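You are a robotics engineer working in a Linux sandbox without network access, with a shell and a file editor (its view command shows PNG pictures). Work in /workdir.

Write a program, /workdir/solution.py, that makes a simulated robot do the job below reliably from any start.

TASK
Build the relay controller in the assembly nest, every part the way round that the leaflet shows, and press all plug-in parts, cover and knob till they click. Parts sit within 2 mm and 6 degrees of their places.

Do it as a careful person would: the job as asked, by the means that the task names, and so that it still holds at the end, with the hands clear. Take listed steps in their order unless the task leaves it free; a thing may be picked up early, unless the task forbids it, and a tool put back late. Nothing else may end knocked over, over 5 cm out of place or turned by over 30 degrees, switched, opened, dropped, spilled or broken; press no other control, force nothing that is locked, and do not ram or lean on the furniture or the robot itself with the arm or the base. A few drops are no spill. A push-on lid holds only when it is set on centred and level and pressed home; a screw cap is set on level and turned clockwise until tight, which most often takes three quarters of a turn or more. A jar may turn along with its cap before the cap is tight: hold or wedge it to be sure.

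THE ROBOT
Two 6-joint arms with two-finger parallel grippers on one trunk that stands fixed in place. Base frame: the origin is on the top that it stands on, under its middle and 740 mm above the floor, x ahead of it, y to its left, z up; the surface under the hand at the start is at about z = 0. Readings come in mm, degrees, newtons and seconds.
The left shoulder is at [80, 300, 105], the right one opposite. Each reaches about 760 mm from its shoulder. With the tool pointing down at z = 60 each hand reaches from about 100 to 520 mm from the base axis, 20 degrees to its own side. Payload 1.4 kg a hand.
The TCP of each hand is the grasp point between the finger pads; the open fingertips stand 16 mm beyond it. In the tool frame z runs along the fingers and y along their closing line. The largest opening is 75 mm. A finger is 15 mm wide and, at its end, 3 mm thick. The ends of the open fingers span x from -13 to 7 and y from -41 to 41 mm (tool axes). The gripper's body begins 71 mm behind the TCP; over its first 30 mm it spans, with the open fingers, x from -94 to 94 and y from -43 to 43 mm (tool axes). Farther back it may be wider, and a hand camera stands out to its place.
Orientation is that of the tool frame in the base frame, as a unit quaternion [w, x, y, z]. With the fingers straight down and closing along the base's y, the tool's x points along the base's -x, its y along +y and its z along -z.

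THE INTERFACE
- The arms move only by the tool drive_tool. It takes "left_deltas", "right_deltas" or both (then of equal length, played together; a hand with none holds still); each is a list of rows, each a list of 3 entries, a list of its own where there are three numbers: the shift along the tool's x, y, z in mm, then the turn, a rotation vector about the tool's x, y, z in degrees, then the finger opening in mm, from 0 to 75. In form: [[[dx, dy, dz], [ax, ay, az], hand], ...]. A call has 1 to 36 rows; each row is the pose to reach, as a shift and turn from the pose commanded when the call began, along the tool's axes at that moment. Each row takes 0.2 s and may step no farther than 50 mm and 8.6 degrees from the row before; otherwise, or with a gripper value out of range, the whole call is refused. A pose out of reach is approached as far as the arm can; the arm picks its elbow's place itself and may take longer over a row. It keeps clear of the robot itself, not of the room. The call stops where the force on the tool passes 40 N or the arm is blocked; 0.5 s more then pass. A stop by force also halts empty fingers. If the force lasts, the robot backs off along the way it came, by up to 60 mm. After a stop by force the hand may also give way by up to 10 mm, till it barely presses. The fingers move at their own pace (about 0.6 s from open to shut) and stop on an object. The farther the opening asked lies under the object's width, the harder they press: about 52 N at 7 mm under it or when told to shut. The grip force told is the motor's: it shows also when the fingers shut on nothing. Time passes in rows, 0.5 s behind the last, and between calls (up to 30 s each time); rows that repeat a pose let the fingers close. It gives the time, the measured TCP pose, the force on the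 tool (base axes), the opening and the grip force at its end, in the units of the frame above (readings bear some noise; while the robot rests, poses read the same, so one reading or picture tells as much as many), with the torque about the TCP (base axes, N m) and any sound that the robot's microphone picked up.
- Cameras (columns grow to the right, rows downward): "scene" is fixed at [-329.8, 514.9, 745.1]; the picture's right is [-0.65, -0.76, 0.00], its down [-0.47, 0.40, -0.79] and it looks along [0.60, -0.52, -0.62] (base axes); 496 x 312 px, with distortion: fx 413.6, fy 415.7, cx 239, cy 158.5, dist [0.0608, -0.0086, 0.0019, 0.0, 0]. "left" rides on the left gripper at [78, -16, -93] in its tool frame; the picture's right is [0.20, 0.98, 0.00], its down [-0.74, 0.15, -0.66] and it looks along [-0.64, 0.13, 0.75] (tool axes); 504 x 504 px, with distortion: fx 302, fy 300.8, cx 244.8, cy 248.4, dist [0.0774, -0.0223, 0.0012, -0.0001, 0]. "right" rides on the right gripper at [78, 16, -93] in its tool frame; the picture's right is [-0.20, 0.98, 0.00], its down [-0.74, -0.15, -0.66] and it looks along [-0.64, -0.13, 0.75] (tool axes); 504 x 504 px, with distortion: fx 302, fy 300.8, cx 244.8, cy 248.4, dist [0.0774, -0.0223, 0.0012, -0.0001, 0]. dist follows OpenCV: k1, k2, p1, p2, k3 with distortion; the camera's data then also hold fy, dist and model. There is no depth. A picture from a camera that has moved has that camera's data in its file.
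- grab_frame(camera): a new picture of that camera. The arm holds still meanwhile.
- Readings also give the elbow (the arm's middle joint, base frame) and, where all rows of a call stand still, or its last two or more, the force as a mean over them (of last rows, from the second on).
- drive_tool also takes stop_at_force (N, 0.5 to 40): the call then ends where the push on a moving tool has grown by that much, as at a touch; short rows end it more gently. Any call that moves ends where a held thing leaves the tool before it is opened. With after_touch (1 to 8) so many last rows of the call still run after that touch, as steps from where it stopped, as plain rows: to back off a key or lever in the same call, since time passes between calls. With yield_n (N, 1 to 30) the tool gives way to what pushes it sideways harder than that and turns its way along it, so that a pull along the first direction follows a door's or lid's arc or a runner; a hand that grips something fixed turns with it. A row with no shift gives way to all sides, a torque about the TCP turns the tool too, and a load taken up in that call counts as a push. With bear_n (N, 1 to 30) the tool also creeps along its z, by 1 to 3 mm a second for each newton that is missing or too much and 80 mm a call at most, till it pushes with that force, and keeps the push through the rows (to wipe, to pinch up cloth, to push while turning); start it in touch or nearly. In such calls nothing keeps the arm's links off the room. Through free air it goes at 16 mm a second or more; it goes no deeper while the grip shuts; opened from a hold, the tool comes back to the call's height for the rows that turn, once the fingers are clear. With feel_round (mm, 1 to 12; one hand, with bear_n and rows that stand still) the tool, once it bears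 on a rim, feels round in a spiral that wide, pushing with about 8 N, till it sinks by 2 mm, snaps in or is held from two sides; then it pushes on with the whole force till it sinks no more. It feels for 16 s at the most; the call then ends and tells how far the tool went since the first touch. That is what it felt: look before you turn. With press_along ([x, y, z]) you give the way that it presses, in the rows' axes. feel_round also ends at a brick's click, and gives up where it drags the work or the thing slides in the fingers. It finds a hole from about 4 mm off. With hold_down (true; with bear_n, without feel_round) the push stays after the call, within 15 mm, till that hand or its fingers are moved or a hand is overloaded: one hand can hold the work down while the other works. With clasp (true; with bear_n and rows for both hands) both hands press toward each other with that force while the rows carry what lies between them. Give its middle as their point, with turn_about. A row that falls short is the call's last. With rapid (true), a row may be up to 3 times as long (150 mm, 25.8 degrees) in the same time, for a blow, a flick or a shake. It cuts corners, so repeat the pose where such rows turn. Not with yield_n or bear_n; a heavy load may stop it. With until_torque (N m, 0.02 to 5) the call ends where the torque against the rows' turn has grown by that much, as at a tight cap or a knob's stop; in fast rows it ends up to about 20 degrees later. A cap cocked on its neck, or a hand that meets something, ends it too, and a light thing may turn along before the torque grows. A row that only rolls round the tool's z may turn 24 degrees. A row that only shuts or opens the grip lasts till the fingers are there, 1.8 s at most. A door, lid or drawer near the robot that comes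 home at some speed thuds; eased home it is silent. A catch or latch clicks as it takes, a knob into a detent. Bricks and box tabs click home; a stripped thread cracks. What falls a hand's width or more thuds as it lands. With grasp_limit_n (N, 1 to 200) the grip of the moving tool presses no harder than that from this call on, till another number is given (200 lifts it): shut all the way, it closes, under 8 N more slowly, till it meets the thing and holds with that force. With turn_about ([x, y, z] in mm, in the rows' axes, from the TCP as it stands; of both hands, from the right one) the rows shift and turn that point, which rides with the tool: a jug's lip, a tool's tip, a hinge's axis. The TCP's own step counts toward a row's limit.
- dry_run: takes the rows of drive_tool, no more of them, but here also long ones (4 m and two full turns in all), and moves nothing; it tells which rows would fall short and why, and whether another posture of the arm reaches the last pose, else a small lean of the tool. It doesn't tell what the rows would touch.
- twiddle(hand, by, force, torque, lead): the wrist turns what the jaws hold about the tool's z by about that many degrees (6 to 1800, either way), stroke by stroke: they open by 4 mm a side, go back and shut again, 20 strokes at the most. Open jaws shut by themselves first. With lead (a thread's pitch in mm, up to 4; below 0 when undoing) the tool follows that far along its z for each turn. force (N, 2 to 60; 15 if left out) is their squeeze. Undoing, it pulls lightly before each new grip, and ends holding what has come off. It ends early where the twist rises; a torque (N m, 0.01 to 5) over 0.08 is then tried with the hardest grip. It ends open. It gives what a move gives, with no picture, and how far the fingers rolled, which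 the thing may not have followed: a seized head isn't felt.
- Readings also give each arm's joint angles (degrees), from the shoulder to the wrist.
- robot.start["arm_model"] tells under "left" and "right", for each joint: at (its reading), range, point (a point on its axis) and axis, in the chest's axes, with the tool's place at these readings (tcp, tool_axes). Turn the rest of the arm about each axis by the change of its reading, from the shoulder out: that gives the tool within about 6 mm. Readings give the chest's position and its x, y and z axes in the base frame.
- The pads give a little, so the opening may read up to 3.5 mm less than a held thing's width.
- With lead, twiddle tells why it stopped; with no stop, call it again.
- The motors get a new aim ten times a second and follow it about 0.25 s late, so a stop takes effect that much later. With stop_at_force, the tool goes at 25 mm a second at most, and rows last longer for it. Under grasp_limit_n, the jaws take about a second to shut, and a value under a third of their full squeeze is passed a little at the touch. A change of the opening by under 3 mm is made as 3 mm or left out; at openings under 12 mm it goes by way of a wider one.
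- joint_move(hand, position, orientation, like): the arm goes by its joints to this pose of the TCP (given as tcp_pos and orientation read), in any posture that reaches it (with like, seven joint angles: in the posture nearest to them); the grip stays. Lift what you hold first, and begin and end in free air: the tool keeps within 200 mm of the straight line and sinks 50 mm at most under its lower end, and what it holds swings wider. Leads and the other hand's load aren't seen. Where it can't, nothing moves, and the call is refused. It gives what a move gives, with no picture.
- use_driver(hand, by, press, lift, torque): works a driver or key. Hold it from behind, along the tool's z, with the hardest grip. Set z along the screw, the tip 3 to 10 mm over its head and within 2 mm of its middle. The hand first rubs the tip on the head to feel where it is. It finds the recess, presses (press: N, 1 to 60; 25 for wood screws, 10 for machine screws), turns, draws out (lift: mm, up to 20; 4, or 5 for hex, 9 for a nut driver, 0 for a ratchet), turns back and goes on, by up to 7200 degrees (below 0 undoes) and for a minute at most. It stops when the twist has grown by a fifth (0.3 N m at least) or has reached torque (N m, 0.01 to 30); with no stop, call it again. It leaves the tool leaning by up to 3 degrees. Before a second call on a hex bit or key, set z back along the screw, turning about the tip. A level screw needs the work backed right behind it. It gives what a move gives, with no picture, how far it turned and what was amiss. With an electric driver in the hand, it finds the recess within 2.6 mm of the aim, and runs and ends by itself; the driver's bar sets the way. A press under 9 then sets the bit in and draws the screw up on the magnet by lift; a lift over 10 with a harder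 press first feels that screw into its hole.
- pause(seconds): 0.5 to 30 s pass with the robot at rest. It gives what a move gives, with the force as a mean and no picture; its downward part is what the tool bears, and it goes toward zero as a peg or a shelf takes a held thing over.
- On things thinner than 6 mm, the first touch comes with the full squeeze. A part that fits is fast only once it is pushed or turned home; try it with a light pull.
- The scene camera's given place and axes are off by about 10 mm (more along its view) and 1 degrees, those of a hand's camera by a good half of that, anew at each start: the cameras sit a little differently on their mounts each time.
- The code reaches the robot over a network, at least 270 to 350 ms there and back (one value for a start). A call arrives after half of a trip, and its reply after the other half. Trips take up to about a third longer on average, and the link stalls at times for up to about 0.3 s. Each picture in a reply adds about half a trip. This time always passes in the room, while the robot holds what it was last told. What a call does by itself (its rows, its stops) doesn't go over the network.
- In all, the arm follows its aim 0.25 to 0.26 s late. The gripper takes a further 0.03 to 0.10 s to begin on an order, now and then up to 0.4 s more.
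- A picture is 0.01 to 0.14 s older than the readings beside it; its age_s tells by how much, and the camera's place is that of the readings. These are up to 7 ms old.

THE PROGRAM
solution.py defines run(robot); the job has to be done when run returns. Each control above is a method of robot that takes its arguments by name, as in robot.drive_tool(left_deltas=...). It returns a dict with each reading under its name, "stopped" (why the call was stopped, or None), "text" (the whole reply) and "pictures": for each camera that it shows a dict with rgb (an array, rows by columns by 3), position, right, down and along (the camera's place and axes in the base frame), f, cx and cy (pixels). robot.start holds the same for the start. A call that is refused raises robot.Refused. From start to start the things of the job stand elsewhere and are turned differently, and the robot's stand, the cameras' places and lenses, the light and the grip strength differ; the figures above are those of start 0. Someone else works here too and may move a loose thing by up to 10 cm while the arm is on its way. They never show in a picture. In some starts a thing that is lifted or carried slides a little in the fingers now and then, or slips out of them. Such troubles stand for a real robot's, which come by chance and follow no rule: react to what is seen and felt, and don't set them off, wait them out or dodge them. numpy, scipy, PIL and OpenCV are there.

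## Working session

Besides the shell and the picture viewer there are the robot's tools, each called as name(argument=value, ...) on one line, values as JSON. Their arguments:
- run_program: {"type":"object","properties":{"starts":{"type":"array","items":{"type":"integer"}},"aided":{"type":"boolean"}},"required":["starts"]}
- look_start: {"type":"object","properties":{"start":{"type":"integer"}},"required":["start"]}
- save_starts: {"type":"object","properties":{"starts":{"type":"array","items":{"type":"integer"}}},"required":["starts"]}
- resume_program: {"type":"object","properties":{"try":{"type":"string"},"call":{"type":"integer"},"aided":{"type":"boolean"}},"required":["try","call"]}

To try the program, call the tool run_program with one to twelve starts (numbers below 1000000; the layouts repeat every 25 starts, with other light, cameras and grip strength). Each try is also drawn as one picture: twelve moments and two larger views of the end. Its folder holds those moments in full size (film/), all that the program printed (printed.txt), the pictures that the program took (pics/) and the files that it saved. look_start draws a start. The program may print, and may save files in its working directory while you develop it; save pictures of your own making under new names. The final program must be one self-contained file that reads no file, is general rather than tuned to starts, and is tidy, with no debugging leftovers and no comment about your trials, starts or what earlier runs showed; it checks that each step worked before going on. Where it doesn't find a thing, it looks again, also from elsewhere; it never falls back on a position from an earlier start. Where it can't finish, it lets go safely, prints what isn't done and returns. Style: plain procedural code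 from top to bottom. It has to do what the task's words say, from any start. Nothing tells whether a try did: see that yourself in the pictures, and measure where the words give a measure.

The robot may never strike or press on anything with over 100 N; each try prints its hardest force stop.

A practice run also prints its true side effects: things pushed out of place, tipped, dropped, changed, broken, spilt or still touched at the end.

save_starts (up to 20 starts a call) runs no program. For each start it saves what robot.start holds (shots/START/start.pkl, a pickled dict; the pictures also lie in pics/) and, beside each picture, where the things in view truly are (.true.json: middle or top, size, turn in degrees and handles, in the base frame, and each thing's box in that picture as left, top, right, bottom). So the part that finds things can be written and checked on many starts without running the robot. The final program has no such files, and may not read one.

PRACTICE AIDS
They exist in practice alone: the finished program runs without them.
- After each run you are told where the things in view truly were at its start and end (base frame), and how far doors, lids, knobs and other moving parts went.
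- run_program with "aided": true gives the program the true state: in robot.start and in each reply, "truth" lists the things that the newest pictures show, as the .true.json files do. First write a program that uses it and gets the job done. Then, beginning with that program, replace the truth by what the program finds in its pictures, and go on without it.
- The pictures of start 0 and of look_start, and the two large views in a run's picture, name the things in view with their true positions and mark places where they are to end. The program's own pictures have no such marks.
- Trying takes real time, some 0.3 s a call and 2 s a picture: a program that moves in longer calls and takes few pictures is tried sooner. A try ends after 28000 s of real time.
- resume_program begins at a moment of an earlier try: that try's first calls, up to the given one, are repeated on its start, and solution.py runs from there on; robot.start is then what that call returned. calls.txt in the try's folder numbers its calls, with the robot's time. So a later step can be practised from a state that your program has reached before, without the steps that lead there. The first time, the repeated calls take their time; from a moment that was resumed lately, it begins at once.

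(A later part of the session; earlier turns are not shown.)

run_program(starts=[501,503,506,509,511,514,516,517,519,520,521,523])

```text
start 501: the program ran to its end; ended at 1060 s after 554 calls; force stops 0; side effects: none; picture: runs/025_start501/film.png
truly, at the start (base frame, mm): dark grey housing base middle [185.0, 88.0, 7.0], turned 103.0 degrees; blue main board middle [415.0, 311.0, 13.0], turned -67.0 degrees; teal plug-in relay middle [407.0, -114.0, 7.0], turned 126.0 degrees; yellow plug-in relay middle [173.0, -144.0, 7.0], turned 173.0 degrees; red fuse carrier middle [317.0, -268.0, 5.0], turned -72.0 degrees; green terminal plug middle [242.0, -269.0, 7.0], turned 77.0 degrees; orange terminal plug middle [491.0, -123.0, 7.0], turned 33.0 degrees; small display board middle [469.0, -204.0, 18.0], turned -98.0 degrees; pale grey housing cover middle [207.0, 366.0, 20.0], turned -95.0 degrees; black knob middle [400.0, 55.0, 8.0], turned -98.0 degrees; foam kit tray middle [300.0, -140.0, 7.0], turned -90.0 degrees; controller leaflet middle [618.0, 150.0, 133.0], turned -89.0 degrees; finished goods bin middle [635.0, -370.0, 30.0], turned -90.0 degrees
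truly, at the end (base frame, mm): dark grey housing base middle [305.0, 135.0, 15.0], turned -90.0 degrees; blue main board middle [305.0, 130.0, 27.0], turned -90.0 degrees; green terminal plug middle [305.0, 218.0, 38.0], turned -90.0 degrees; pale grey housing cover middle [305.0, 130.0, 37.0], turned -90.0 degrees; foam kit tray middle [300.0, -140.0, 7.0], turned -90.0 degrees
The relay controller is built.

start 503: the program ran to its end; ended at 1981 s after 911 calls; force stops 0; side effects: none; picture: runs/025_start503/film.png
truly, at the start (base frame, mm): dark grey housing base middle [332.0, 391.0, 7.0], turned 33.0 degrees; blue main board middle [620.0, 334.0, 13.0], turned -134.0 degrees; yellow plug-in relay middle [432.0, 141.0, 13.0], turned -45.0 degrees; teal plug-in relay middle [112.0, 195.0, 7.0], turned -114.0 degrees; yellow plug-in relay middle [422.0, 32.0, 7.0], turned -22.0 degrees; red fuse carrier middle [384.0, 193.0, 13.0], turned 10.0 degrees; green terminal plug middle [481.0, 171.0, 7.0], turned 68.0 degrees; orange terminal plug middle [179.0, 222.0, 7.0], turned 126.0 degrees; small display board middle [238.0, -136.0, 18.0], turned 35.0 degrees; pale grey housing cover middle [772.0, 282.0, 20.0], turned -105.0 degrees; black knob middle [231.0, -240.0, 8.0], turned -138.0 degrees; finished goods bin middle [258.0, -428.0, 30.0], turned -135.0 degrees; foam kit tray middle [184.0, -28.0, 7.0], turned -135.0 degrees; controller leaflet middle [556.0, -34.0, 133.0], turned -134.0 degrees
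truly, at the end (base frame, mm): dark grey housing base middle [381.0, 162.0, 15.0], turned -135.0 degrees; blue main board middle [378.0, 159.0, 27.0], turned -135.0 degrees; green terminal plug middle [440.0, 221.0, 38.0], turned -135.0 degrees; orange terminal plug middle [316.0, 96.0, 38.0], turned -135.0 degrees; pale grey housing cover middle [378.0, 159.0, 37.0], turned -135.0 degrees; black knob middle [336.0, 133.0, 64.0], turned -38.0 degrees; finished goods bin middle [258.0, -428.0, 30.0], turned -135.0 degrees; foam kit tray middle [184.0, -28.0, 7.0], turned -135.0 degrees
The relay controller is built.

start 506: the program ran to its end; ended at 1136 s after 623 calls; force stops 0; side effects: none; picture: runs/025_start506/film.png
truly, at the start (base frame, mm): dark grey housing base middle [169.0, 72.0, 7.0], turned 62.0 degrees; blue main board middle [399.0, 302.0, 13.0], turned -175.0 degrees; yellow plug-in relay middle [541.0, -394.0, 7.0], turned 125.0 degrees; teal plug-in relay middle [479.0, -275.0, 7.0], turned -79.0 degrees; yellow plug-in relay middle [441.0, -105.0, 7.0], turned 23.0 degrees; red fuse carrier middle [396.0, -291.0, 5.0], turned 93.0 degrees; green terminal plug middle [117.0, -143.0, 7.0], turned 73.0 degrees; orange terminal plug middle [284.0, -529.0, 7.0], turned 99.0 degrees; small display board middle [412.0, -449.0, 18.0], turned 40.0 degrees; pale grey housing cover middle [386.0, 130.0, 20.0], turned 6.0 degrees; black knob middle [364.0, -197.0, 8.0], turned 63.0 degrees; foam kit tray middle [300.0, -340.0, 7.0], turned -90.0 degrees; controller leaflet middle [622.0, -68.0, 133.0], turned -90.0 degrees; finished goods bin middle [635.0, -570.0, 30.0], turned -90.0 degrees
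truly, at the end (base frame, mm): dark grey housing base middle [305.0, -66.0, 15.0], turned -90.0 degrees; blue main board middle [306.0, -71.0, 27.0], turned -90.0 degrees; green terminal plug middle [306.0, 17.0, 38.0], turned -90.0 degrees; orange terminal plug middle [305.0, -159.0, 38.0], turned -90.0 degrees; pale grey housing cover middle [305.0, -70.0, 37.0], turned -90.0 degrees; black knob middle [293.0, -119.0, 64.0], turned 45.0 degrees; foam kit tray middle [300.0, -340.0, 7.0], turned -90.0 degrees
The relay controller is built.

start 509: the program ran to its end; ended at 2604 s after 1118 calls; force stops 6, the hardest at 40 N; side effects: none; picture: runs/025_start509/film.png
truly, at the start (base frame, mm): dark grey housing base middle [233.0, 141.0, 7.0], turned -125.0 degrees; blue main board middle [242.0, -224.0, 13.0], turned -171.0 degrees; yellow plug-in relay middle [421.0, -190.0, 15.0], turned -59.0 degrees; teal plug-in relay middle [761.0, -308.0, 7.0], turned 55.0 degrees; yellow plug-in relay middle [473.0, -471.0, 7.0], turned 21.0 degrees; red fuse carrier middle [448.0, -345.0, 5.0], turned -44.0 degrees; green terminal plug middle [359.0, -320.0, 7.0], turned -81.0 degrees; orange terminal plug middle [534.0, -196.0, 7.0], turned 34.0 degrees; small display board middle [781.0, -450.0, 18.0], turned -87.0 degrees; pale grey housing cover middle [335.0, -16.0, 20.0], turned -180.0 degrees; foam kit tray middle [594.0, -382.0, 7.0], turned -45.0 degrees; controller leaflet middle [574.0, 59.0, 133.0], turned -42.0 degrees
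truly, at the end (base frame, mm): dark grey housing base middle [403.0, -185.0, 15.0], turned -45.0 degrees; blue main board middle [406.0, -188.0, 27.0], turned -45.0 degrees; green terminal plug middle [359.0, -320.0, 7.0], turned -81.0 degrees; orange terminal plug middle [534.0, -200.0, 7.0], turned -12.0 degrees; small display board middle [440.0, -222.0, 47.0], turned -46.0 degrees; pale grey housing cover middle [406.0, -188.0, 37.0], turned -45.0 degrees; black knob middle [759.0, -129.0, 10.0], turned -164.0 degrees; controller leaflet middle [574.0, 59.0, 133.0], turned -42.0 degrees; foam kit tray middle [594.0, -382.0, 7.0], turned -45.0 degrees

start 511: the program ran to its end; ended at 975 s after 527 calls; force stops 0; side effects: none; picture: runs/025_start511/film.png
truly, at the start (base frame, mm): dark grey housing base middle [166.0, 37.0, 7.0], turned -114.0 degrees; blue main board middle [288.0, 227.0, 13.0], turned -85.0 degrees; yellow plug-in relay middle [532.0, -452.0, 7.0], turned 25.0 degrees; teal plug-in relay middle [432.0, -484.0, 7.0], turned -96.0 degrees; yellow plug-in relay middle [398.0, -368.0, 7.0], turned -12.0 degrees; red fuse carrier middle [201.0, -197.0, 5.0], turned 126.0 degrees; green terminal plug middle [220.0, -122.0, 7.0], turned -43.0 degrees; orange terminal plug middle [98.0, -115.0, 7.0], turned -68.0 degrees; small display board middle [423.0, -269.0, 18.0], turned -145.0 degrees; pale grey housing cover middle [456.0, 218.0, 20.0], turned -92.0 degrees; black knob middle [417.0, -45.0, 8.0], turned -46.0 degrees; foam kit tray middle [300.0, -340.0, 7.0], turned -90.0 degrees; controller leaflet middle [609.0, -29.0, 133.0], turned -91.0 degrees; finished goods bin middle [635.0, -570.0, 30.0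], turned -90.0 degrees
truly, at the end (base frame, mm): dark grey housing base middle [305.0, -65.0, 15.0], turned -90.0 degrees; blue main board middle [305.0, -70.0, 27.0], turned -90.0 degrees; green terminal plug middle [304.0, 18.0, 38.0], turned -90.0 degrees; orange terminal plug middle [306.0, -158.0, 38.0], turned -89.0 degrees; pale grey housing cover middle [305.0, -70.0, 37.0], turned -90.0 degrees; black knob middle [293.0, -118.0, 64.0], turned 100.0 degrees; foam kit tray middle [300.0, -340.0, 7.0], turned -90.0 degrees
The relay controller is built.

start 514: the program ran to its end; ended at 1265 s after 650 calls; force stops 0; side effects: none; picture: runs/025_start514/film.png
truly, at the start (base frame, mm): dark grey housing base middle [313.0, 410.0, 7.0], turned 72.0 degrees; blue main board middle [614.0, 331.0, 13.0], turned -131.0 degrees; yellow plug-in relay middle [399.0, 108.0, 13.0], turned -45.0 degrees; teal plug-in relay middle [140.0, 169.0, 7.0], turned -174.0 degrees; yellow plug-in relay middle [288.0, 210.0, 7.0], turned 178.0 degrees; red fuse carrier middle [223.0, 244.0, 5.0], turned 34.0 degrees; green terminal plug middle [353.0, 284.0, 7.0], turned -155.0 degrees; orange terminal plug middle [355.0, -5.0, 7.0], turned -138.0 degrees; small display board middle [549.0, 100.0, 18.0], turned -33.0 degrees; pale grey housing cover middle [709.0, 204.0, 20.0], turned -151.0 degrees; black knob middle [239.0, -97.0, 8.0], turned 91.0 degrees; finished goods bin middle [258.0, -428.0, 30.0], turned -135.0 degrees; controller leaflet middle [534.0, -125.0, 133.0], turned -134.0 degrees; foam kit tray middle [184.0, -28.0, 7.0], turned -135.0 degrees
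truly, at the end (base frame, mm): dark grey housing base middle [381.0, 162.0, 15.0], turned -135.0 degrees; blue main board middle [378.0, 159.0, 27.0], turned -135.0 degrees; green terminal plug middle [440.0, 222.0, 38.0], turned -134.0 degrees; orange terminal plug middle [316.0, 97.0, 38.0], turned -134.0 degrees; pale grey housing cover middle [378.0, 159.0, 37.0], turned -135.0 degrees; black knob middle [336.0, 133.0, 64.0], turned -80.0 degrees; finished goods bin middle [258.0, -428.0, 30.0], turned -135.0 degrees; foam kit tray middle [184.0, -28.0, 7.0], turned -135.0 degrees; controller leaflet middle [534.0, -125.0, 133.0], turned -134.0 degrees
The relay controller is built.

start 516: the program ran to its end; ended at 1242 s after 634 calls; force stops 0; side effects: none; picture: runs/025_start516/film.png
truly, at the start (base frame, mm): dark grey housing base middle [315.0, 413.0, 7.0], turned -2.0 degrees; blue main board middle [603.0, 363.0, 13.0], turned -137.0 degrees; yellow plug-in relay middle [313.0, -142.0, 7.0], turned -50.0 degrees; teal plug-in relay middle [6.0, 97.0, 7.0], turned -180.0 degrees; yellow plug-in relay middle [412.0, -3.0, 7.0], turned 89.0 degrees; red fuse carrier middle [283.0, 252.0, 5.0], turned -81.0 degrees; green terminal plug middle [291.0, -73.0, 7.0], turned 16.0 degrees; orange terminal plug middle [327.0, -11.0, 7.0], turned 173.0 degrees; small display board middle [481.0, 114.0, 18.0], turned 152.0 degrees; pale grey housing cover middle [665.0, 295.0, 20.0], turned -148.0 degrees; finished goods bin middle [258.0, -428.0, 30.0], turned -135.0 degrees; foam kit tray middle [184.0, -28.0, 7.0], turned -135.0 degrees; controller leaflet middle [580.0, -54.0, 133.0], turned -136.0 degrees
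truly, at the end (base frame, mm): dark grey housing base middle [382.0, 163.0, 15.0], turned -135.0 degrees; green terminal plug middle [441.0, 222.0, 38.0], turned -135.0 degrees; orange terminal plug middle [316.0, 97.0, 38.0], turned -135.0 degrees; pale grey housing cover middle [378.0, 159.0, 37.0], turned -135.0 degrees; black knob middle [336.0, 134.0, 64.0], turned -144.0 degrees; finished goods bin middle [258.0, -428.0, 30.0], turned -135.0 degrees; foam kit tray middle [184.0, -28.0, 7.0], turned -135.0 degrees
The relay controller is built.

start 517: the program ran to its end; ended at 1450 s after 725 calls; force stops 0; side effects: none; picture: runs/025_start517/film.png
truly, at the start (base frame, mm): dark grey housing base middle [366.0, 347.0, 7.0], turned 167.0 degrees; blue main board middle [637.0, 308.0, 13.0], turned -146.0 degrees; yellow plug-in relay middle [338.0, 125.0, 15.0], turned 3.0 degrees; teal plug-in relay middle [477.0, 125.0, 7.0], turned 130.0 degrees; yellow plug-in relay middle [185.0, 122.0, 7.0], turned 72.0 degrees; red fuse carrier middle [295.0, -84.0, 5.0], turned -42.0 degrees; green terminal plug middle [430.0, 64.0, 7.0], turned -120.0 degrees; orange terminal plug middle [342.0, -51.0, 7.0], turned -128.0 degrees; small display board middle [398.0, -15.0, 18.0], turned -53.0 degrees; pale grey housing cover middle [805.0, 235.0, 20.0], turned 69.0 degrees; finished goods bin middle [258.0, -428.0, 30.0], turned -135.0 degrees; foam kit tray middle [184.0, -28.0, 7.0], turned -135.0 degrees; controller leaflet middle [558.0, -88.0, 133.0], turned -133.0 degrees
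truly, at the end (base frame, mm): dark grey housing base middle [382.0, 162.0, 15.0], turned -135.0 degrees; green terminal plug middle [441.0, 222.0, 38.0], turned -135.0 degrees; orange terminal plug middle [317.0, 97.0, 38.0], turned -135.0 degrees; pale grey housing cover middle [379.0, 159.0, 37.0], turned -135.0 degrees; black knob middle [336.0, 134.0, 64.0], turned 41.0 degrees; finished goods bin middle [258.0, -428.0, 30.0], turned -135.0 degrees; foam kit tray middle [184.0, -28.0, 7.0], turned -135.0 degrees
The relay controller is built.

start 519: the program ran to its end; ended at 1211 s after 614 calls; force stops 0; side effects: none; picture: runs/025_start519/film.png
truly, at the start (base frame, mm): dark grey housing base middle [169.0, 77.0, 7.0], turned 88.0 degrees; blue main board middle [327.0, 427.0, 13.0], turned -65.0 degrees; yellow plug-in relay middle [421.0, 234.0, 7.0], turned 60.0 degrees; teal plug-in relay middle [243.0, 91.0, 10.0], turned -180.0 degrees; yellow plug-in relay middle [392.0, 101.0, 7.0], turned -13.0 degrees; red fuse carrier middle [360.0, -299.0, 5.0], turned 38.0 degrees; green terminal plug middle [466.0, -157.0, 7.0], turned -56.0 degrees; orange terminal plug middle [255.0, -341.0, 7.0], turned 135.0 degrees; small display board middle [491.0, -232.0, 18.0], turned 40.0 degrees; pale grey housing cover middle [445.0, 451.0, 20.0], turned 97.0 degrees; black knob middle [205.0, -126.0, 8.0], turned -136.0 degrees; foam kit tray middle [300.0, -140.0, 7.0], turned -90.0 degrees; controller leaflet middle [588.0, 109.0, 133.0], turned -91.0 degrees; finished goods bin middle [635.0, -370.0, 30.0], turned -90.0 degrees
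truly, at the end (base frame, mm): dark grey housing base middle [305.0, 134.0, 15.0], turned -90.0 degrees; blue main board middle [306.0, 129.0, 27.0], turned -90.0 degrees; green terminal plug middle [306.0, 217.0, 38.0], turned -90.0 degrees; orange terminal plug middle [305.0, 41.0, 38.0], turned -90.0 degrees; pale grey housing cover middle [305.0, 130.0, 37.0], turned -90.0 degrees; black knob middle [293.0, 81.0, 64.0], turned -38.0 degrees; foam kit tray middle [300.0, -140.0, 7.0], turned -90.0 degrees
The relay controller is built.

start 520: the program ran to its end; ended at 1242 s after 701 calls; force stops 0; side effects: none; picture: runs/025_start520/film.png
truly, at the start (base frame, mm): dark grey housing base middle [178.0, 241.0, 7.0], turned -79.0 degrees; blue main board middle [338.0, 288.0, 13.0], turned -90.0 degrees; yellow plug-in relay middle [572.0, -299.0, 7.0], turned -69.0 degrees; teal plug-in relay middle [456.0, 63.0, 7.0], turned 58.0 degrees; yellow plug-in relay middle [94.0, -82.0, 7.0], turned 5.0 degrees; red fuse carrier middle [92.0, -146.0, 5.0], turned 103.0 degrees; green terminal plug middle [437.0, -168.0, 7.0], turned 133.0 degrees; orange terminal plug middle [150.0, -243.0, 7.0], turned 85.0 degrees; small display board middle [152.0, 17.0, 18.0], turned 69.0 degrees; pale grey housing cover middle [455.0, 220.0, 20.0], turned 89.0 degrees; black knob middle [343.0, -111.0, 8.0], turned 95.0 degrees; foam kit tray middle [300.0, -240.0, 7.0], turned -90.0 degrees; finished goods bin middle [635.0, -470.0, 30.0], turned -90.0 degrees; controller leaflet middle [608.0, 17.0, 133.0], turned -89.0 degrees
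truly, at the end (base frame, mm): dark grey housing base middle [305.0, 34.0, 15.0], turned -90.0 degrees; blue main board middle [305.0, 29.0, 27.0], turned -90.0 degrees; green terminal plug middle [305.0, 117.0, 38.0], turned -91.0 degrees; orange terminal plug middle [305.0, -59.0, 38.0], turned -90.0 degrees; pale grey housing cover middle [305.0, 30.0, 37.0], turned -90.0 degrees; black knob middle [293.0, -19.0, 64.0], turned -174.0 degrees; foam kit tray middle [300.0, -240.0, 7.0], turned -90.0 degrees
The relay controller is built.

start 521: the program ran to its end; ended at 1644 s after 844 calls; force stops 0; side effects: none; picture: runs/025_start521/film.png
truly, at the start (base frame, mm): dark grey housing base middle [296.0, 404.0, 7.0], turned -47.0 degrees; blue main board middle [576.0, 290.0, 13.0], turned 48.0 degrees; yellow plug-in relay middle [410.0, 62.0, 7.0], turned -169.0 degrees; teal plug-in relay middle [238.0, 278.0, 7.0], turned 122.0 degrees; yellow plug-in relay middle [69.0, -158.0, 7.0], turned -130.0 degrees; red fuse carrier middle [98.0, -121.0, 5.0], turned -128.0 degrees; green terminal plug middle [343.0, -14.0, 7.0], turned 54.0 degrees; orange terminal plug middle [296.0, -118.0, 7.0], turned -145.0 degrees; small display board middle [203.0, 146.0, 18.0], turned 78.0 degrees; pale grey housing cover middle [797.0, 282.0, 20.0], turned 102.0 degrees; black knob middle [237.0, -108.0, 8.0], turned -161.0 degrees; finished goods bin middle [258.0, -428.0, 30.0], turned -135.0 degrees; foam kit tray middle [184.0, -28.0, 7.0], turned -135.0 degrees; controller leaflet middle [589.0, -50.0, 133.0], turned -132.0 degrees
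truly, at the end (base frame, mm): green terminal plug middle [440.0, 221.0, 38.0], turned -135.0 degrees; pale grey housing cover middle [378.0, 160.0, 37.0], turned -135.0 degrees; finished goods bin middle [258.0, -428.0, 30.0], turned -135.0 degrees; foam kit tray middle [184.0, -28.0, 7.0], turned -135.0 degrees
The relay controller is built.

start 523: the program ran to its end; ended at 1330 s after 693 calls; force stops 0; side effects: none; picture: runs/025_start523/film.png
truly, at the start (base frame, mm): dark grey housing base middle [177.0, 160.0, 7.0], turned 90.0 degrees; blue main board middle [355.0, 194.0, 13.0], turned 104.0 degrees; yellow plug-in relay middle [316.0, -488.0, 7.0], turned 5.0 degrees; teal plug-in relay middle [434.0, -232.0, 7.0], turned 88.0 degrees; yellow plug-in relay middle [404.0, -499.0, 7.0], turned 152.0 degrees; red fuse carrier middle [318.0, -32.0, 13.0], turned -26.0 degrees; green terminal plug middle [163.0, -87.0, 7.0], turned -32.0 degrees; orange terminal plug middle [256.0, -277.0, 7.0], turned 52.0 degrees; small display board middle [416.0, -366.0, 18.0], turned 118.0 degrees; pale grey housing cover middle [530.0, 239.0, 20.0], turned -72.0 degrees; black knob middle [405.0, -289.0, 8.0], turned -27.0 degrees; controller leaflet middle [601.0, -165.0, 133.0], turned -91.0 degrees; foam kit tray middle [188.0, -335.0, 7.0], turned -85.0 degrees; finished goods bin middle [635.0, -570.0, 30.0], turned -90.0 degrees
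truly, at the end (base frame, mm): dark grey housing base middle [305.0, -66.0, 15.0], turned -90.0 degrees; blue main board middle [304.0, -70.0, 27.0], turned -90.0 degrees; green terminal plug middle [304.0, 18.0, 38.0], turned -90.0 degrees; orange terminal plug middle [305.0, -158.0, 38.0], turned -89.0 degrees; pale grey housing cover middle [305.0, -70.0, 37.0], turned -90.0 degrees; black knob middle [292.0, -118.0, 64.0], turned -103.0 degrees; foam kit tray middle [188.0, -335.0, 7.0], turned -85.0 degrees; controller leaflet middle [601.0, -165.0, 133.0], turned -91.0 degrees
The relay controller is built.
```

```bash
cd /workdir; ls runs/025_start501/film | head -20; grep -h "sits" runs/025_start*/dbg.txt; for s in 501 503 506 509 511 514 516 517 519 520 521 523; do echo -n "$s: "; awk '/## lined /{n++} /## built /{printf "%s ", n; n=0} END{printf " | "}' runs/025_start$s/dbg.txt; grep -c TROUBLE runs/025_start$s/dbg.txt; done; grep TROUBLE runs/025_start*/dbg.txt | cut -c10-150
```

```text
00_0s.png
01_52s.png
02_78s.png
03_120s.png
04_180s.png
05_260s.png
06_331s.png
07_462s.png
08_643s.png
09_839s.png
10_934s.png
11_1060s.png
 550  1050 sits (np.float64(1.159116864712149), np.float64(0.7684062271533351))
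 909  1974 sits (np.float64(0.9858911293621557), np.float64(0.622011610018153))
 621  1131 sits (np.float64(1.1764885008732453), np.float64(0.3151069908983646))
 525   969 sits (np.float64(0.7582327683079921), np.float64(0.7700896525920128))
 648  1256 sits (np.float64(1.4198370091464467), np.float64(0.3555398860529783))
 632  1235 sits (np.float64(2.19182160084619), np.float64(0.6267081680066469))
 723  1444 sits (np.float64(2.445118556049775), np.float64(0.6400901098504208))
 612  1204 sits (np.float64(1.2977437060728039), np.float64(0.8800266396995606))
 699  1237 sits (np.float64(0.9100323312369004), np.float64(0.42676749342704506))
 842  1636 sits (np.float64(1.3070384593006619), np.float64(0.17611604025441063))
 691  1325 sits (np.float64(0.6784981722365285), np.float64(0.5021065507241951))
501: 1 1 1 2 1 1 1 1 1 1 1  | 0
503: 1 1 1 4 1 1 1 3 1 1 1  | 2
506: 1 1 2 2 1 1 1 1 2 1 3  | 2
509: 1 1 1 3 1 1 1 1  | 9
511: 1 1 1 1 2 1 1 1 1 1 1  | 1
514: 1 1 1 3 1 2 1 1 1 1 1  | 0
516: 1 1 2 2 2 2 1 1 1 1 1  | 1
517: 1 1 1 5 1 1 1 1 1 1 1  | 2
519: 1 1 1 3 1 2 1 1 2 1 3  | 0
520: 1 2 1 2 4 2 1 1 3 1 1  | 0
521: 11 1 1 2 1 1 1 1 1 1 1  | 2
523: 1 1 1 1 1 3 1 1 2 1 2  | 1
start503/dbg.txt: 318   650 TROUBLE the teal relay can't be found
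start503/dbg.txt: 670  1484 TROUBLE the cover can't be brought to its seat
start506/dbg.txt: 102   200 TROUBLE the board isn't where it was
start506/dbg.txt: 279   504 TROUBLE the right arm was stopped on its way: None
start509/dbg.txt: 142   289 TROUBLE the right arm was stopped on its way: stopped in row 27 (right hand): the held thing left the tool; the c
start509/dbg.txt: 143   290 TROUBLE the yellow relay slipped out of the fingers
start509/dbg.txt: 323   724 TROUBLE the teal relay can't be brought to its seat
start509/dbg.txt: 440  1042 TROUBLE the teal relay can't be brought to its seat
start509/dbg.txt: 751  1691 TROUBLE the right arm was stopped on its way: stopped in row 6 (right hand): the held thing left the tool; the co
start509/dbg.txt: 752  1692 TROUBLE the cover slipped out of the fingers
start509/dbg.txt: 894  2030 TROUBLE the knob can't be found
start509/dbg.txt: 981  2264 TROUBLE the knob can't be found
start509/dbg.txt:1097  2549 TROUBLE the knob can't be found
start511/dbg.txt: 477   877 TROUBLE the green plug isn't where it was
start516/dbg.txt: 165   307 TROUBLE there is no clear way for the left arm
start517/dbg.txt: 526  1052 TROUBLE the left arm was stopped on its way: stopped in row 6 (left hand): the held thing left the tool; the comm
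start517/dbg.txt: 527  1054 TROUBLE the cover slipped out of the fingers
start521/dbg.txt: 179   252 TROUBLE the base doesn't go in
start521/dbg.txt: 682  1316 TROUBLE the cover can't be brought to its seat
start523/dbg.txt: 124   251 TROUBLE the board isn't where it was
```

```bash
cd /workdir/dev; python - <<'E'
import glob,cv2,numpy as np
ims=[]
for s in (501,503,506,509,511,514,516,517,519,520,521,523):
    f=sorted(glob.glob(f'../runs/025_start{s}/pics/*.png'),key=lambda p:int(p.split('/')[-1].split('_')[0]))[-1]
    im=cv2.imread(f); im=cv2.resize(im[40:400,60:450],(390,360)); cv2.putText(im,str(s),(5,20),0,0.7,(0,0,255),2); ims.append(im)
cv2.imwrite('../v/a.png',np.vstack([np.hstack(ims[i:i+4]) for i in (0,4,8)]))
E
```

```text
(no output)
```

View /workdir/v/a.png

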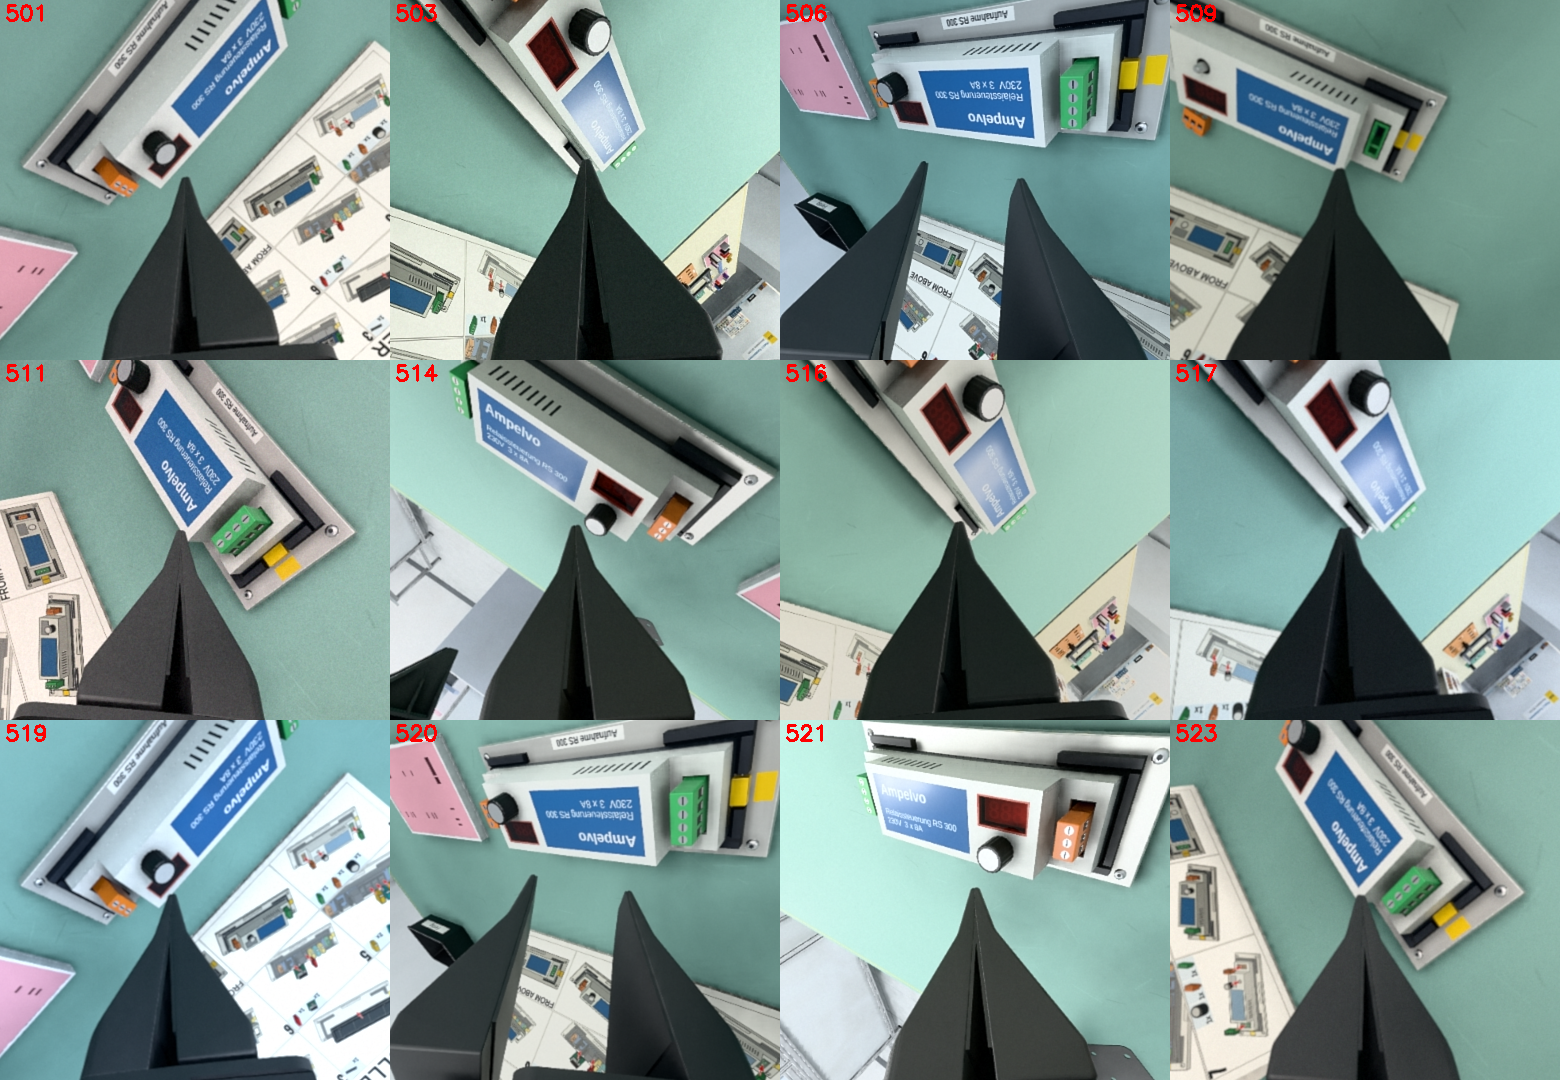

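```bash
cd /workdir/runs/025_start509; awk '$1>=200 && $1<=480' dbg.txt | grep -v "settled\|flat\|reg \|watch" | cut -c1-170 | head -150
```

```text
 204   434 aim [0. 0.]
 204   434 ## lined yellow relay real 718 cpu 64
 208   440       heard snap
 208   440    push 22
 211   442 final yellow relay [-0.    0.02 -0.06]
 211   442 ## final yellow relay real 744 cpu 65
 213   446 ## built yellow relay real 749 cpu 65
 217   459    teal relay 1 right q 0.78 lead 5 [ 751.6 -314.4    6.5] [ 1.   -0.   -0.03]
 219   467    teal relay 2 right q 0.79 lead 156 [ 751.8 -313.1    6. ] [ 1.    0.01 -0.01]
 219   467 carry teal relay None None
 219   467 move teal relay [] ('right', np.float64(50.0), array([-70.48,  25.65,   0.  ]))
 221   475    sight q 0.70 [129]
 227   488    teal relay 1 right q 0.80 lead 3 [ 747.8 -312.4    5.9] [ 1.    0.01 -0.03]
 229   497    teal relay 2 right q 0.81 lead 173 [ 750.2 -312.5    4.8] [ 1.    0.01 -0.02]
 229   497 carry teal relay None None
 229   497 move teal relay [] ('right', np.float64(50.0), array([-70.48,  25.65,   0.  ]))
 231   502    sight q 0.79 [151]
 237   515    teal relay 1 right q 0.82 lead 109 [ 748.1 -312.7    5. ] [ 1. -0. -0.]
 238   520    short by 8
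 241   522    teal relay 2 right q 0.82 lead 223 [ 748.7 -312.1    5.1] [ 1.   -0.   -0.02]
 241   522 carry teal relay None None
 241   522 move teal relay [] ('right', np.float64(50.0), array([-70.48,  25.65,   0.  ]))
 243   527    sight q 0.78 [148]
 249   540    teal relay 1 right q 0.82 lead 113 [ 747.2 -311.5    4.8] [ 1.   -0.01 -0.01]
 251   544    teal relay 2 right q 0.82 lead 256 [ 747.1 -311.     5.1] [ 1.    0.01 -0.02]
 251   544 carry teal relay None None
 251   544 move teal relay [] ('right', np.float64(50.0), array([-70.48,  25.65,   0.  ]))
 252   549    short by 8
 255   552    sight q 0.80 [150]
 258   558       stopped: stopped in row 13 (right hand): the force on the tool passed its limit at 40 N (the readings are from after the stop); the commanded pose is now
 262   564    teal relay 1 right q 0.82 lead 103 [ 745.3 -308.3    5. ] [ 1.   -0.   -0.01]
 264   568    teal relay 2 right q 0.82 lead 247 [ 745.2 -308.8    5.2] [ 1.    0.01 -0.02]
 264   568 carry teal relay None None
 264   568 move teal relay [] ('right', np.float64(50.0), array([-70.48,  25.65,   0.  ]))
 266   578    sight q 0.72 [126]
 272   591    teal relay 1 right q 0.78 lead 1 [ 743.5 -310.3    6. ] [ 1.   -0.   -0.03]
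 274   601    teal relay 2 right q 0.79 lead 161 [ 744.7 -310.2    5.5] [ 1.    0.   -0.02]
 274   601 carry teal relay None None
 274   601 move teal relay [] ('right', np.float64(50.0), array([-70.48,  25.65,   0.  ]))
 276   606    sight q 0.80 [164]
 279   612       stopped: stopped in row 14 (right hand): the force on the tool passed its limit at 40 N (the readings are from after the stop); the commanded pose is now
 283   618    teal relay 1 right q 0.83 lead 113 [ 745.3 -308.     5.7] [ 1.   -0.01 -0.  ]
 285   623    teal relay 2 right q 0.81 lead 229 [ 745.6 -308.4    5.6] [ 1.    0.   -0.02]
 285   623 carry teal relay None None
 285   623 move teal relay [] ('right', np.float64(50.0), array([-70.48,  25.65,   0.  ]))
 287   633    sight q 0.73 [132]
 290   640       stopped: stopped in row 14 (right hand): the force on the tool passed its limit at 40 N (the readings are from after the stop); the commanded pose is now
 294   645    teal relay 1 right q 0.81 lead 7 [ 743.  -309.4    6.6] [-1.    0.01 -0.04]
 296   655    teal relay 2 right q 0.81 lead 190 [ 743.4 -309.2    6.2] [ 1.    0.   -0.02]
 296   655 carry teal relay None None
 296   655 move teal relay [] ('right', np.float64(50.0), array([-70.48,  25.65,   0.  ]))
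 298   659    sight q 0.78 [163]
 304   673    teal relay 1 right q 0.82 lead 113 [ 743.3 -307.3    5.3] [ 1.   -0.01 -0.01]
 306   677    teal relay 2 right q 0.83 lead 265 [ 743.1 -307.8    5.8] [ 1.    0.01 -0.02]
 306   677 carry teal relay None None
 306   677 move teal relay [] ('right', np.float64(50.0), array([-70.48,  25.65,   0.  ]))
 308   686    sight q 0.75 [127]
 311   693       stopped: stopped in row 13 (right hand): the force on the tool passed its limit at 40 N (the readings are from after the stop); the commanded pose is now
 315   698    teal relay 1 right q 0.80 lead 18 [ 744.3 -309.4    6.9] [ 1.    0.   -0.03]
 317   708    teal relay 2 right q 0.80 lead 172 [ 745.8 -309.3    6. ] [ 1.    0.   -0.02]
 317   708 carry teal relay None None
 317   708 move teal relay [] ('right', np.float64(50.0), array([-70.48,  25.65,   0.  ]))
 319   713    sight q 0.81 [163]
 323   724 TROUBLE the teal relay can't be brought to its seat
 323   724 ## trouble teal relay real 1052 cpu 93
 325   727    teal relay 1 right q 0.83 lead 105 [ 745.  -307.5    6.2] [ 1.   -0.01  0.  ]
 327   731    teal relay 2 right q 0.80 lead 234 [ 745.8 -307.6    5.8] [ 1.    0.   -0.02]
 327   731 carry teal relay None None
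 327   731 move teal relay [] ('right', np.float64(50.0), array([-75.,   0.,   0.]))
 330   742    sight q 0.74 [115]
 336   756    teal relay 1 right q 0.78 lead 10 [ 746.9 -310.1    5.2] [ 1.   -0.01 -0.04]
 338   766    teal relay 2 right q 0.79 lead 173 [ 747.2 -309.8    5.9] [ 1.   -0.01 -0.01]
 338   766 carry teal relay None None
 338   766 move teal relay [] ('right', np.float64(50.0), array([-70.48,  25.65,   0.  ]))
 340   776    sight q 0.76 [136]
 343   783       stopped: stopped in row 13 (right hand): the force on the tool passed its limit at 40 N (the readings are from after the stop); the commanded pose is now
 347   787    teal relay 1 right q 0.79 lead 22 [ 743.9 -309.5    7.6] [ 1.   -0.   -0.02]
 349   797    teal relay 2 right q 0.81 lead 192 [ 744.9 -309.     6.5] [ 1.    0.   -0.02]
 349   797 carry teal relay None None
 349   797 move teal relay [] ('right', np.float64(50.0), array([-70.48,  25.65,   0.  ]))
 351   808    sight q 0.75 [127]
 354   814       stopped: stopped in row 13 (right hand): the force on the tool passed its limit at 40 N (the readings are from after the stop); the commanded pose is now
 358   820    teal relay 1 right q 0.81 lead 14 [ 745.6 -310.     7. ] [-1.    0.01 -0.03]
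 360   830    teal relay 2 right q 0.81 lead 187 [ 746.2 -309.2    6.6] [ 1.    0.   -0.02]
 360   830 carry teal relay None None
 360   830 move teal relay [] ('right', np.float64(50.0), array([-70.48,  25.65,   0.  ]))
 362   839    sight q 0.75 [139]
 368   852    teal relay 1 right q 0.56 lead 17 [ 728.9 -299.2    1.1] [-0.99  0.11  0.1 ]
 370   862    teal relay 2 right q 0.75 lead 153 [ 719.5 -294.1   13.3] [-0.02 -1.    0.02]
 370   862 carry teal relay None None
 370   862 move teal relay [] ('right', np.float64(50.00000000000001), array([-75.,   0.,   0.]))
 372   871    sight q 0.78 [149]
 378   885    teal relay 1 right q 0.68 lead 4 [ 729.9 -297.1    5.2] [ 0.99 -0.14  0.03]
 380   895    teal relay 2 right q 0.77 lead 179 [ 721.3 -293.3   13.7] [-0.01 -1.    0.01]
 380   895 carry teal relay None None
 380   895 move teal relay [] ('right', np.float64(50.0), array([-75.,   0.,   0.]))
 382   901    sight q 0.82 [156]
 388   915    teal relay 1 right q 0.81 lead 91 [ 711.3 -289.3    4.8] [-1.    0.02 -0.01]
 390   919    teal relay 2 right q 0.82 lead 270 [ 711.  -290.2    5.5] [-1.    0.01 -0.01]
 390   919 carry teal relay None None
 390   919 move teal relay [] ('right', np.float64(42.0), array([-75.,   0.,   0.]))
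 392   923    sight q 0.83 [148]
 398   936    teal relay 1 right q 0.82 lead 95 [ 655.4 -287.8    6.1] [-1.    0.01 -0.01]
 400   940    teal relay 2 right q 0.82 lead 224 [ 655.5 -288.5    5.8] [-1.    0.   -0.01]
 400   940 carry teal relay None None
 400   940 move teal relay [] ('right', np.float64(29.999999999999993), array([-57.45,  48.21,   0.  ]))
 403   951    sight q 0.73 [114]
 409   964    teal relay 1 right q 0.83 lead 64 [ 613.9 -254.9    8.5] [-1.    0.06  0.01]
 411   974    teal relay 2 right q 0.82 lead 169 [ 613.7 -252.9    6.3] [-1.    0.   -0.01]
 411   974 carry teal relay None None
 411   974 move teal relay ('right', np.float64(127.60815527642544), array([234.69,  79.39,   6.1 ])) False
 413   981    sight q 0.74 [128]
 413   981    hover [ 0.6  2.1  2.6  0.6 -0.4  0.2]
 417   987    closed [-0.3 -0.5 -1.3  0.  -0.2  0. ] 28.5 29.85
 419   989    held q 0.75 [0.75] [-1.3 -0.3 -0.4 -0.1 -0.2 -0.1] 2
 421   997    held q 0.76 [0.76] [ 0.2  0.1  0.5 -0.1  0.4 -0.2] 2
 426  1004    teal relay 1 right q 0.78 lead 13 [235.5  79.    7.3] [-1.   -0.01  0.01]
 428  1012    teal relay 2 right q 0.71 lead 2 [254.2 109.6   7.4] [ 1.   -0.01 -0.01]
 430  1018    teal relay 3 right q 0.78 lead 47 [236.5  78.3   6.7] [-1.   -0.01 -0.  ]
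 430  1018 carry teal relay ('left', 21) 13
 430  1018 ## plan teal relay real 1405 cpu 128
 433  1033    sight q 0.83 [115]
 433  1033    hover [-2.8  2.   0.9  0.2 -0.7 -1.1]
 438  1040    closed [ 0.7 -1.  -0.2  0.1  0.3  0.3] 27.8 29.0
 440  1042    held q 0.73 [0.73] [ 1.4  0.7  0.7  0.  -0.7 -0.7] 2
 440  1042 TROUBLE the teal relay can't be brought to its seat
 440  1042 ## trouble teal relay real 1431 cpu 129
 442  1045 move teal relay ('left', 0, array([250.41,  74.38,   6.1 ])) False
 444  1047    held q 0.77 [0.77] [-0.7  0.4 -0.1 -0.  -0.6 -0.6] 2
 451  1064    teal relay 1 left q 0.79 lead 7 [250.3  76.2   6.5] [-1.   -0.01 -0.03]
 453  1073    teal relay 2 left q 0.77 lead 36 [249.1  75.9   6.3] [-1.    0.   -0.02]
 453  1073 carry teal relay ('left', 14) 20
 453  1073 ## plan teal relay real 1465 cpu 133
 455  1078    sight q 0.81 [119]
 455  1078    hover [-0.2  0.6  1.7 -0.1 -0.5 -0.5]
 459  1084    closed [-0.6 -0.7  0.1  0.   0.7  0.5] 27.8 29.0
 461  1085    held q 0.74 [0.74] [-2.9  0.8  0.8 -0.2 -0.6 -0.3] 2
 461  1085 carry teal relay ('left', 0) 22
 463  1094    held q 0.81 [0.81] [ 2.1  0.8 -0.4  0.  -0.3 -0.3] 2
 465  1098    sight q 0.85 [116]
 465  1098    hover [ 2.6  1.1  4.3  0.2  1.6 -0.2]
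 469  1104    closed [ 0.1 -0.3  0.4  0.2  0.  -0.1] 28.1 29.0
 472  1107    held q 0.84 [0.84] [ 0.5 -0.7  0.1 -0.6  0.3  0.1] 2
 472  1107 carry teal relay ('right', 0) None
 472  1107 ## held teal relay real 1511 cpu 134
```

```bash
cd /workdir/runs/025_start509; awk '$1>=800' dbg.txt | grep -v "settled\|reg \|watch" | cut -c1-150 | head -70; grep stopped dbg.txt | cut -c1-220
```

```text
 804  1810    knob 1 right q 0.61 lead 551 [ 734.3 -152.7   -0.2] [ 0.22 -0.87  0.44]
 806  1818    knob 1 right q 0.49 lead 1146 [ 728.7 -153.4    2. ] [ 0.23 -0.89  0.39]
 808  1823    knob 2 right q 0.54 lead 1282 [ 728.2 -152.4    2.6] [ 0.19 -0.88  0.44]
 808  1823    flat True 0.51 [ 732.8 -148.6   -0.9] [-0.  0.  1.]
 808  1823 carry knob None None
 808  1823 move knob [] ('right', np.float64(68.0), array([ -6.95, -39.39,   0.  ]))
 810  1832    sight q 0.00 []
 816  1844    knob blank 0.19
 818  1849    knob blank 0.28
 848  1923    knob blank 0.37
 850  1925    knob 1 right q 0.48 lead 37 [840.6 -25.9  -1.6] [-0.39 -0.21  0.9 ]
 862  1952    knob blank 0.40
 864  1960    knob blank 0.29
 883  2008    short by 8
 892  2025    knob blank 0.31
 894  2030    knob blank 0.36
 894  2030 TROUBLE the knob can't be found
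 894  2030 ## trouble knob real 2779 cpu 245
 906  2060    knob blank 0.30
 908  2066    knob blank 0.32
 920  2094    knob 1 left q 0.47 lead 378 [-75.7 288.3  -4.2] [-0.39  0.31  0.87]
 922  2102    knob blank 0.38
 925  2121    knob blank 0.28
 954  2205    short by 9
 959  2210    knob blank 0.37
 961  2213    knob blank 0.32
 973  2243    knob 1 left q 0.45 lead 296 [273.4 559.8   6.9] [-0.57 -0.06  0.82]
 975  2248    knob blank 0.35
 977  2253    knob 1 left q 0.43 lead 1165 [267.6 559.    7.8] [-0.64 -0.19  0.74]
 979  2260    knob blank 0.37
 981  2264    knob blank 0.39
 981  2264 TROUBLE the knob can't be found
 981  2264 ## trouble knob real 3031 cpu 294
1012  2338    knob blank 0.23
1014  2341    knob blank 0.40
1049  2435    knob blank 0.39
1051  2438    knob 1 left q 0.46 lead 172 [541.9 277.3   4.9] [-0.43 -0.08  0.9 ]
1053  2442    knob blank 0.40
1055  2446    knob blank 0.34
1081  2506    knob blank 0.37
1083  2512    knob blank 0.33
1095  2540    knob blank 0.32
1097  2549    knob blank 0.39
1097  2549 TROUBLE the knob can't be found
1097  2549 ## trouble knob real 3353 cpu 339
1109  2577    knob 1 left q 0.45 lead 257 [293.9 542.4   1.2] [-0.22  0.01  0.98]
1112  2590    knob blank 0.38
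1114  2594    knob blank 0.39
1116  2598    knob blank 0.38
1118  2603 CAPPED
1118  2603 ## end real 3415 cpu 352
 140   287       stopped: stopped in row 27 (right hand): the held thing left the tool; the commanded pose is now the measured one
 142   289 TROUBLE the right arm was stopped on its way: stopped in row 27 (right hand): the held thing left the tool; the commanded pose is now the measured one
 258   558       stopped: stopped in row 13 (right hand): the force on the tool passed its limit at 40 N (the readings are from after the stop); the commanded pose is now the measured one
 279   612       stopped: stopped in row 14 (right hand): the force on the tool passed its limit at 40 N (the readings are from after the stop); the commanded pose is now the measured one
 290   640       stopped: stopped in row 14 (right hand): the force on the tool passed its limit at 40 N (the readings are from after the stop); the commanded pose is now the measured one
 311   693       stopped: stopped in row 13 (right hand): the force on the tool passed its limit at 40 N (the readings are from after the stop); the commanded pose is now the measured one
 343   783       stopped: stopped in row 13 (right hand): the force on the tool passed its limit at 40 N (the readings are from after the stop); the commanded pose is now the measured one
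 354   814       stopped: stopped in row 13 (right hand): the force on the tool passed its limit at 40 N (the readings are from after the stop); the commanded pose is now the measured one
 749  1689       stopped: stopped in row 6 (right hand): the held thing left the tool; the commanded pose is now the measured one
 751  1691 TROUBLE the right arm was stopped on its way: stopped in row 6 (right hand): the held thing left the tool; the commanded pose is now the measured one
```

```bash
cd /workdir/dev; sed -n 1,60p dbg.py; cat t_drag.py; python - <<'E'
import glob,cv2,numpy as np
ims=[]
for c in (221,227,804,806,808,810,816,818):
    f=glob.glob(f'../runs/025_start509/pics/{c:03d}_*.png')[0]
    im=cv2.imread(f); im=cv2.resize(im[20:420,50:450],(400,400)); cv2.putText(im,str(c),(5,20),0,0.7,(0,0,255),2); ims.append(im)
cv2.imwrite('../v/a.png',np.vstack([np.hstack(ims[i:i+4]) for i in (0,4)]))
E
```

```text
from lib import *
import lib,pickle,time,sys
from zoom import zoom,tile,load,frames
np.set_printoptions(precision=2,suppress=True,linewidth=200)
def overlay(pic,scene,cam=None,box=None,s=400,gamma=.8,ks=None,pad=10):
    cam=camera_pose(pic) if cam is None else cam; sc=[(m,inverse(cam)@T) for m,T in scene]
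    SS=[edge_samples(pic,*sc[k],sc[:k]+sc[k+1:]) for k in (ks or range(len(sc)))]; SS=[S for S in SS if S is not None]
    if box is None:
        if SS: p=np.vstack([S['pixels'] for S in SS]); box=np.r_[p.min(0)-pad,p.max(0)+pad].astype(int)
        else: box=np.array([0,0,504,504])
    box=np.array(box)
    if s>50: s=s/max(box[2]-box[0],box[3]-box[1])
    im=zoom(pic['rgb'],[int(b) for b in box],s,gamma,grid=0)
    for S in SS:
        for p,h in zip((S['pixels']-box[:2]+.5)*s-.5,S['coloured']): cv2.circle(im,(int(p[0]*16),int(p[1]*16)),12,(255,0,255) if h else (0,255,255),-1,cv2.LINE_AA,4)
    return im
def label(im,t): cv2.putText(im,str(t),(3,14),0,.5,(255,0,0),1); return im
class Start:
    def __init__(s,L): s.start=L[0][2]
def replay(run,n,tags=None):
    """{tag: (state at the mark, pictures taken since the previous mark)}"""
    L=load(run,n); begin(Start(L)); out={}; raw=[]
    for name,k,r in L[1:]:
        if name=='grab_frame': raw.append((r['pictures'][k['camera']],k['camera'],dict(NOW['joints']),dict(NOW['gap'])))
        elif name=='mark':
            if tags is None or k['tag'] in tags: out[k['tag']]=(r,raw)
            raw=[]
        elif isinstance(r,dict) and 'left_tcp_pos' in r: note(r)
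    return out
def enter(state,raw=()):
    NOW.update(pickle.loads(pickle.dumps(state))); keep=dict(NOW['joints']),dict(NOW['gap']); P=[]
    for p,h,j,g in raw:
        NOW['joints'],NOW['gap']=j,g; P.append(develop(p,h))
    NOW['joints'],NOW['gap']=keep
    return P
def marks(run,n):
    """list of (tag, call, state, raw pictures since the previous mark)"""
    L=load(run,n); begin(Start(L)); out=[]; raw=[]
    for name,k,r in L[1:]:
        if name=='grab_frame': raw.append((r['pictures'][k['camera']],k['camera'],dict(NOW['joints']),dict(NOW['gap'])))
        elif name=='mark': out.append((k['tag'],k['call'],r,raw)); raw=[]
        elif isinstance(r,dict) and 'left_tcp_pos' in r: note(r)
    return out
def at(run,n,call,M={}):
    if (run,n) not in M: M.clear(); M[run,n]=marks(run,n)
    tag,c,st,raw=next(m for m in M[run,n] if m[1]>=call); return enter(st,raw)
def scene_of(*names): return [(SHAPES[NOW['things'][k]['kind']],NOW['things'][k]['pose']) for k in names]
def calls(run,n): return [x for x in load(run,n) if x[0] not in('mark','start')]
def pic(L,i): return label(L[i-1][2]['pictures'][L[i-1][1]['camera']]['rgb'].copy(),i)
def last_pic(L,i):
    while L[i-1][0]!='grab_frame': i-=1
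    return pic(L,i)
def asm(T=None):
    nest=NOW['things']['nest']['pose']; T=nest if T is None else T
    return [(SHAPES[t['kind']],T@inverse(nest)@t['pose']) for t in NOW['things'].values() if t['built'] or t['name']=='nest']
def held(): return [(SHAPES[t['kind']],t['pose']) for t in NOW['held'].values()]
from dbg import *
import sys,re,gc
for spec in sys.argv[1:]:
    run,n=map(int,spec.split(':'))
    lines=open(f'../runs/{run:03d}_start{n}/dbg.txt').read().split('\n')
    ds=[(int(l.split()[0]),'left' if 'left' in l else 'right') for l in lines if re.search(r'move cover (\[\]|None) \(',l)]
    if not ds: continue
    L=calls(run,n); M=marks(run,n); st=next(m for m in M if m[1]>ds[0][0])[2]; enter(st); del M
    for c,h in ds:
        def cov(call):
            l=[l for l in lines if l.split()[:1]==[str(call)] and ' cover 2' in l]
            return np.array(re.findall(r'-?\d+\.?\d*',l[0].split('[')[1])[:2],float) if l else np.array([np.nan]*2)
        i=next(i for i in range(c+2,c+12) if L[i-1][0]=='drive_tool' and len(L[i-1][1].get(h+'_deltas',[]))>14 and L[i-2][0]!='grab_frame')
        tip=lambda j: moved(tool_pose(h,unchain(h,read_pose(L[j-1][2],h),1)),FINGERTIPS[0])
        nxt=[int(l.split()[0]) for l in lines if ' cover 2' in l and int(l.split()[0])>i]
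        a,b=tip(i-1),tip(i); c0,c1=cov(c),cov(nxt[0]) if nxt else cov(0)
        print(n,c,'lean %d'%lean_of(tool_pose(h,unchain(h,read_pose(L[i-2][2],h),1))),'tip-cover',(a[:2]-c0).round(),'z %.0f->%.0f'%(a[2],b[2]),'tip moved',(b-a)[:2].round(),'cover moved',(c1-c0).round(),L[i-1][2][h+'_contact_force'],flush=True)
    del L; gc.collect()Traceback (most recent call last):
  File "<stdin>", line 4, in <module>
IndexError: list index out of range
```

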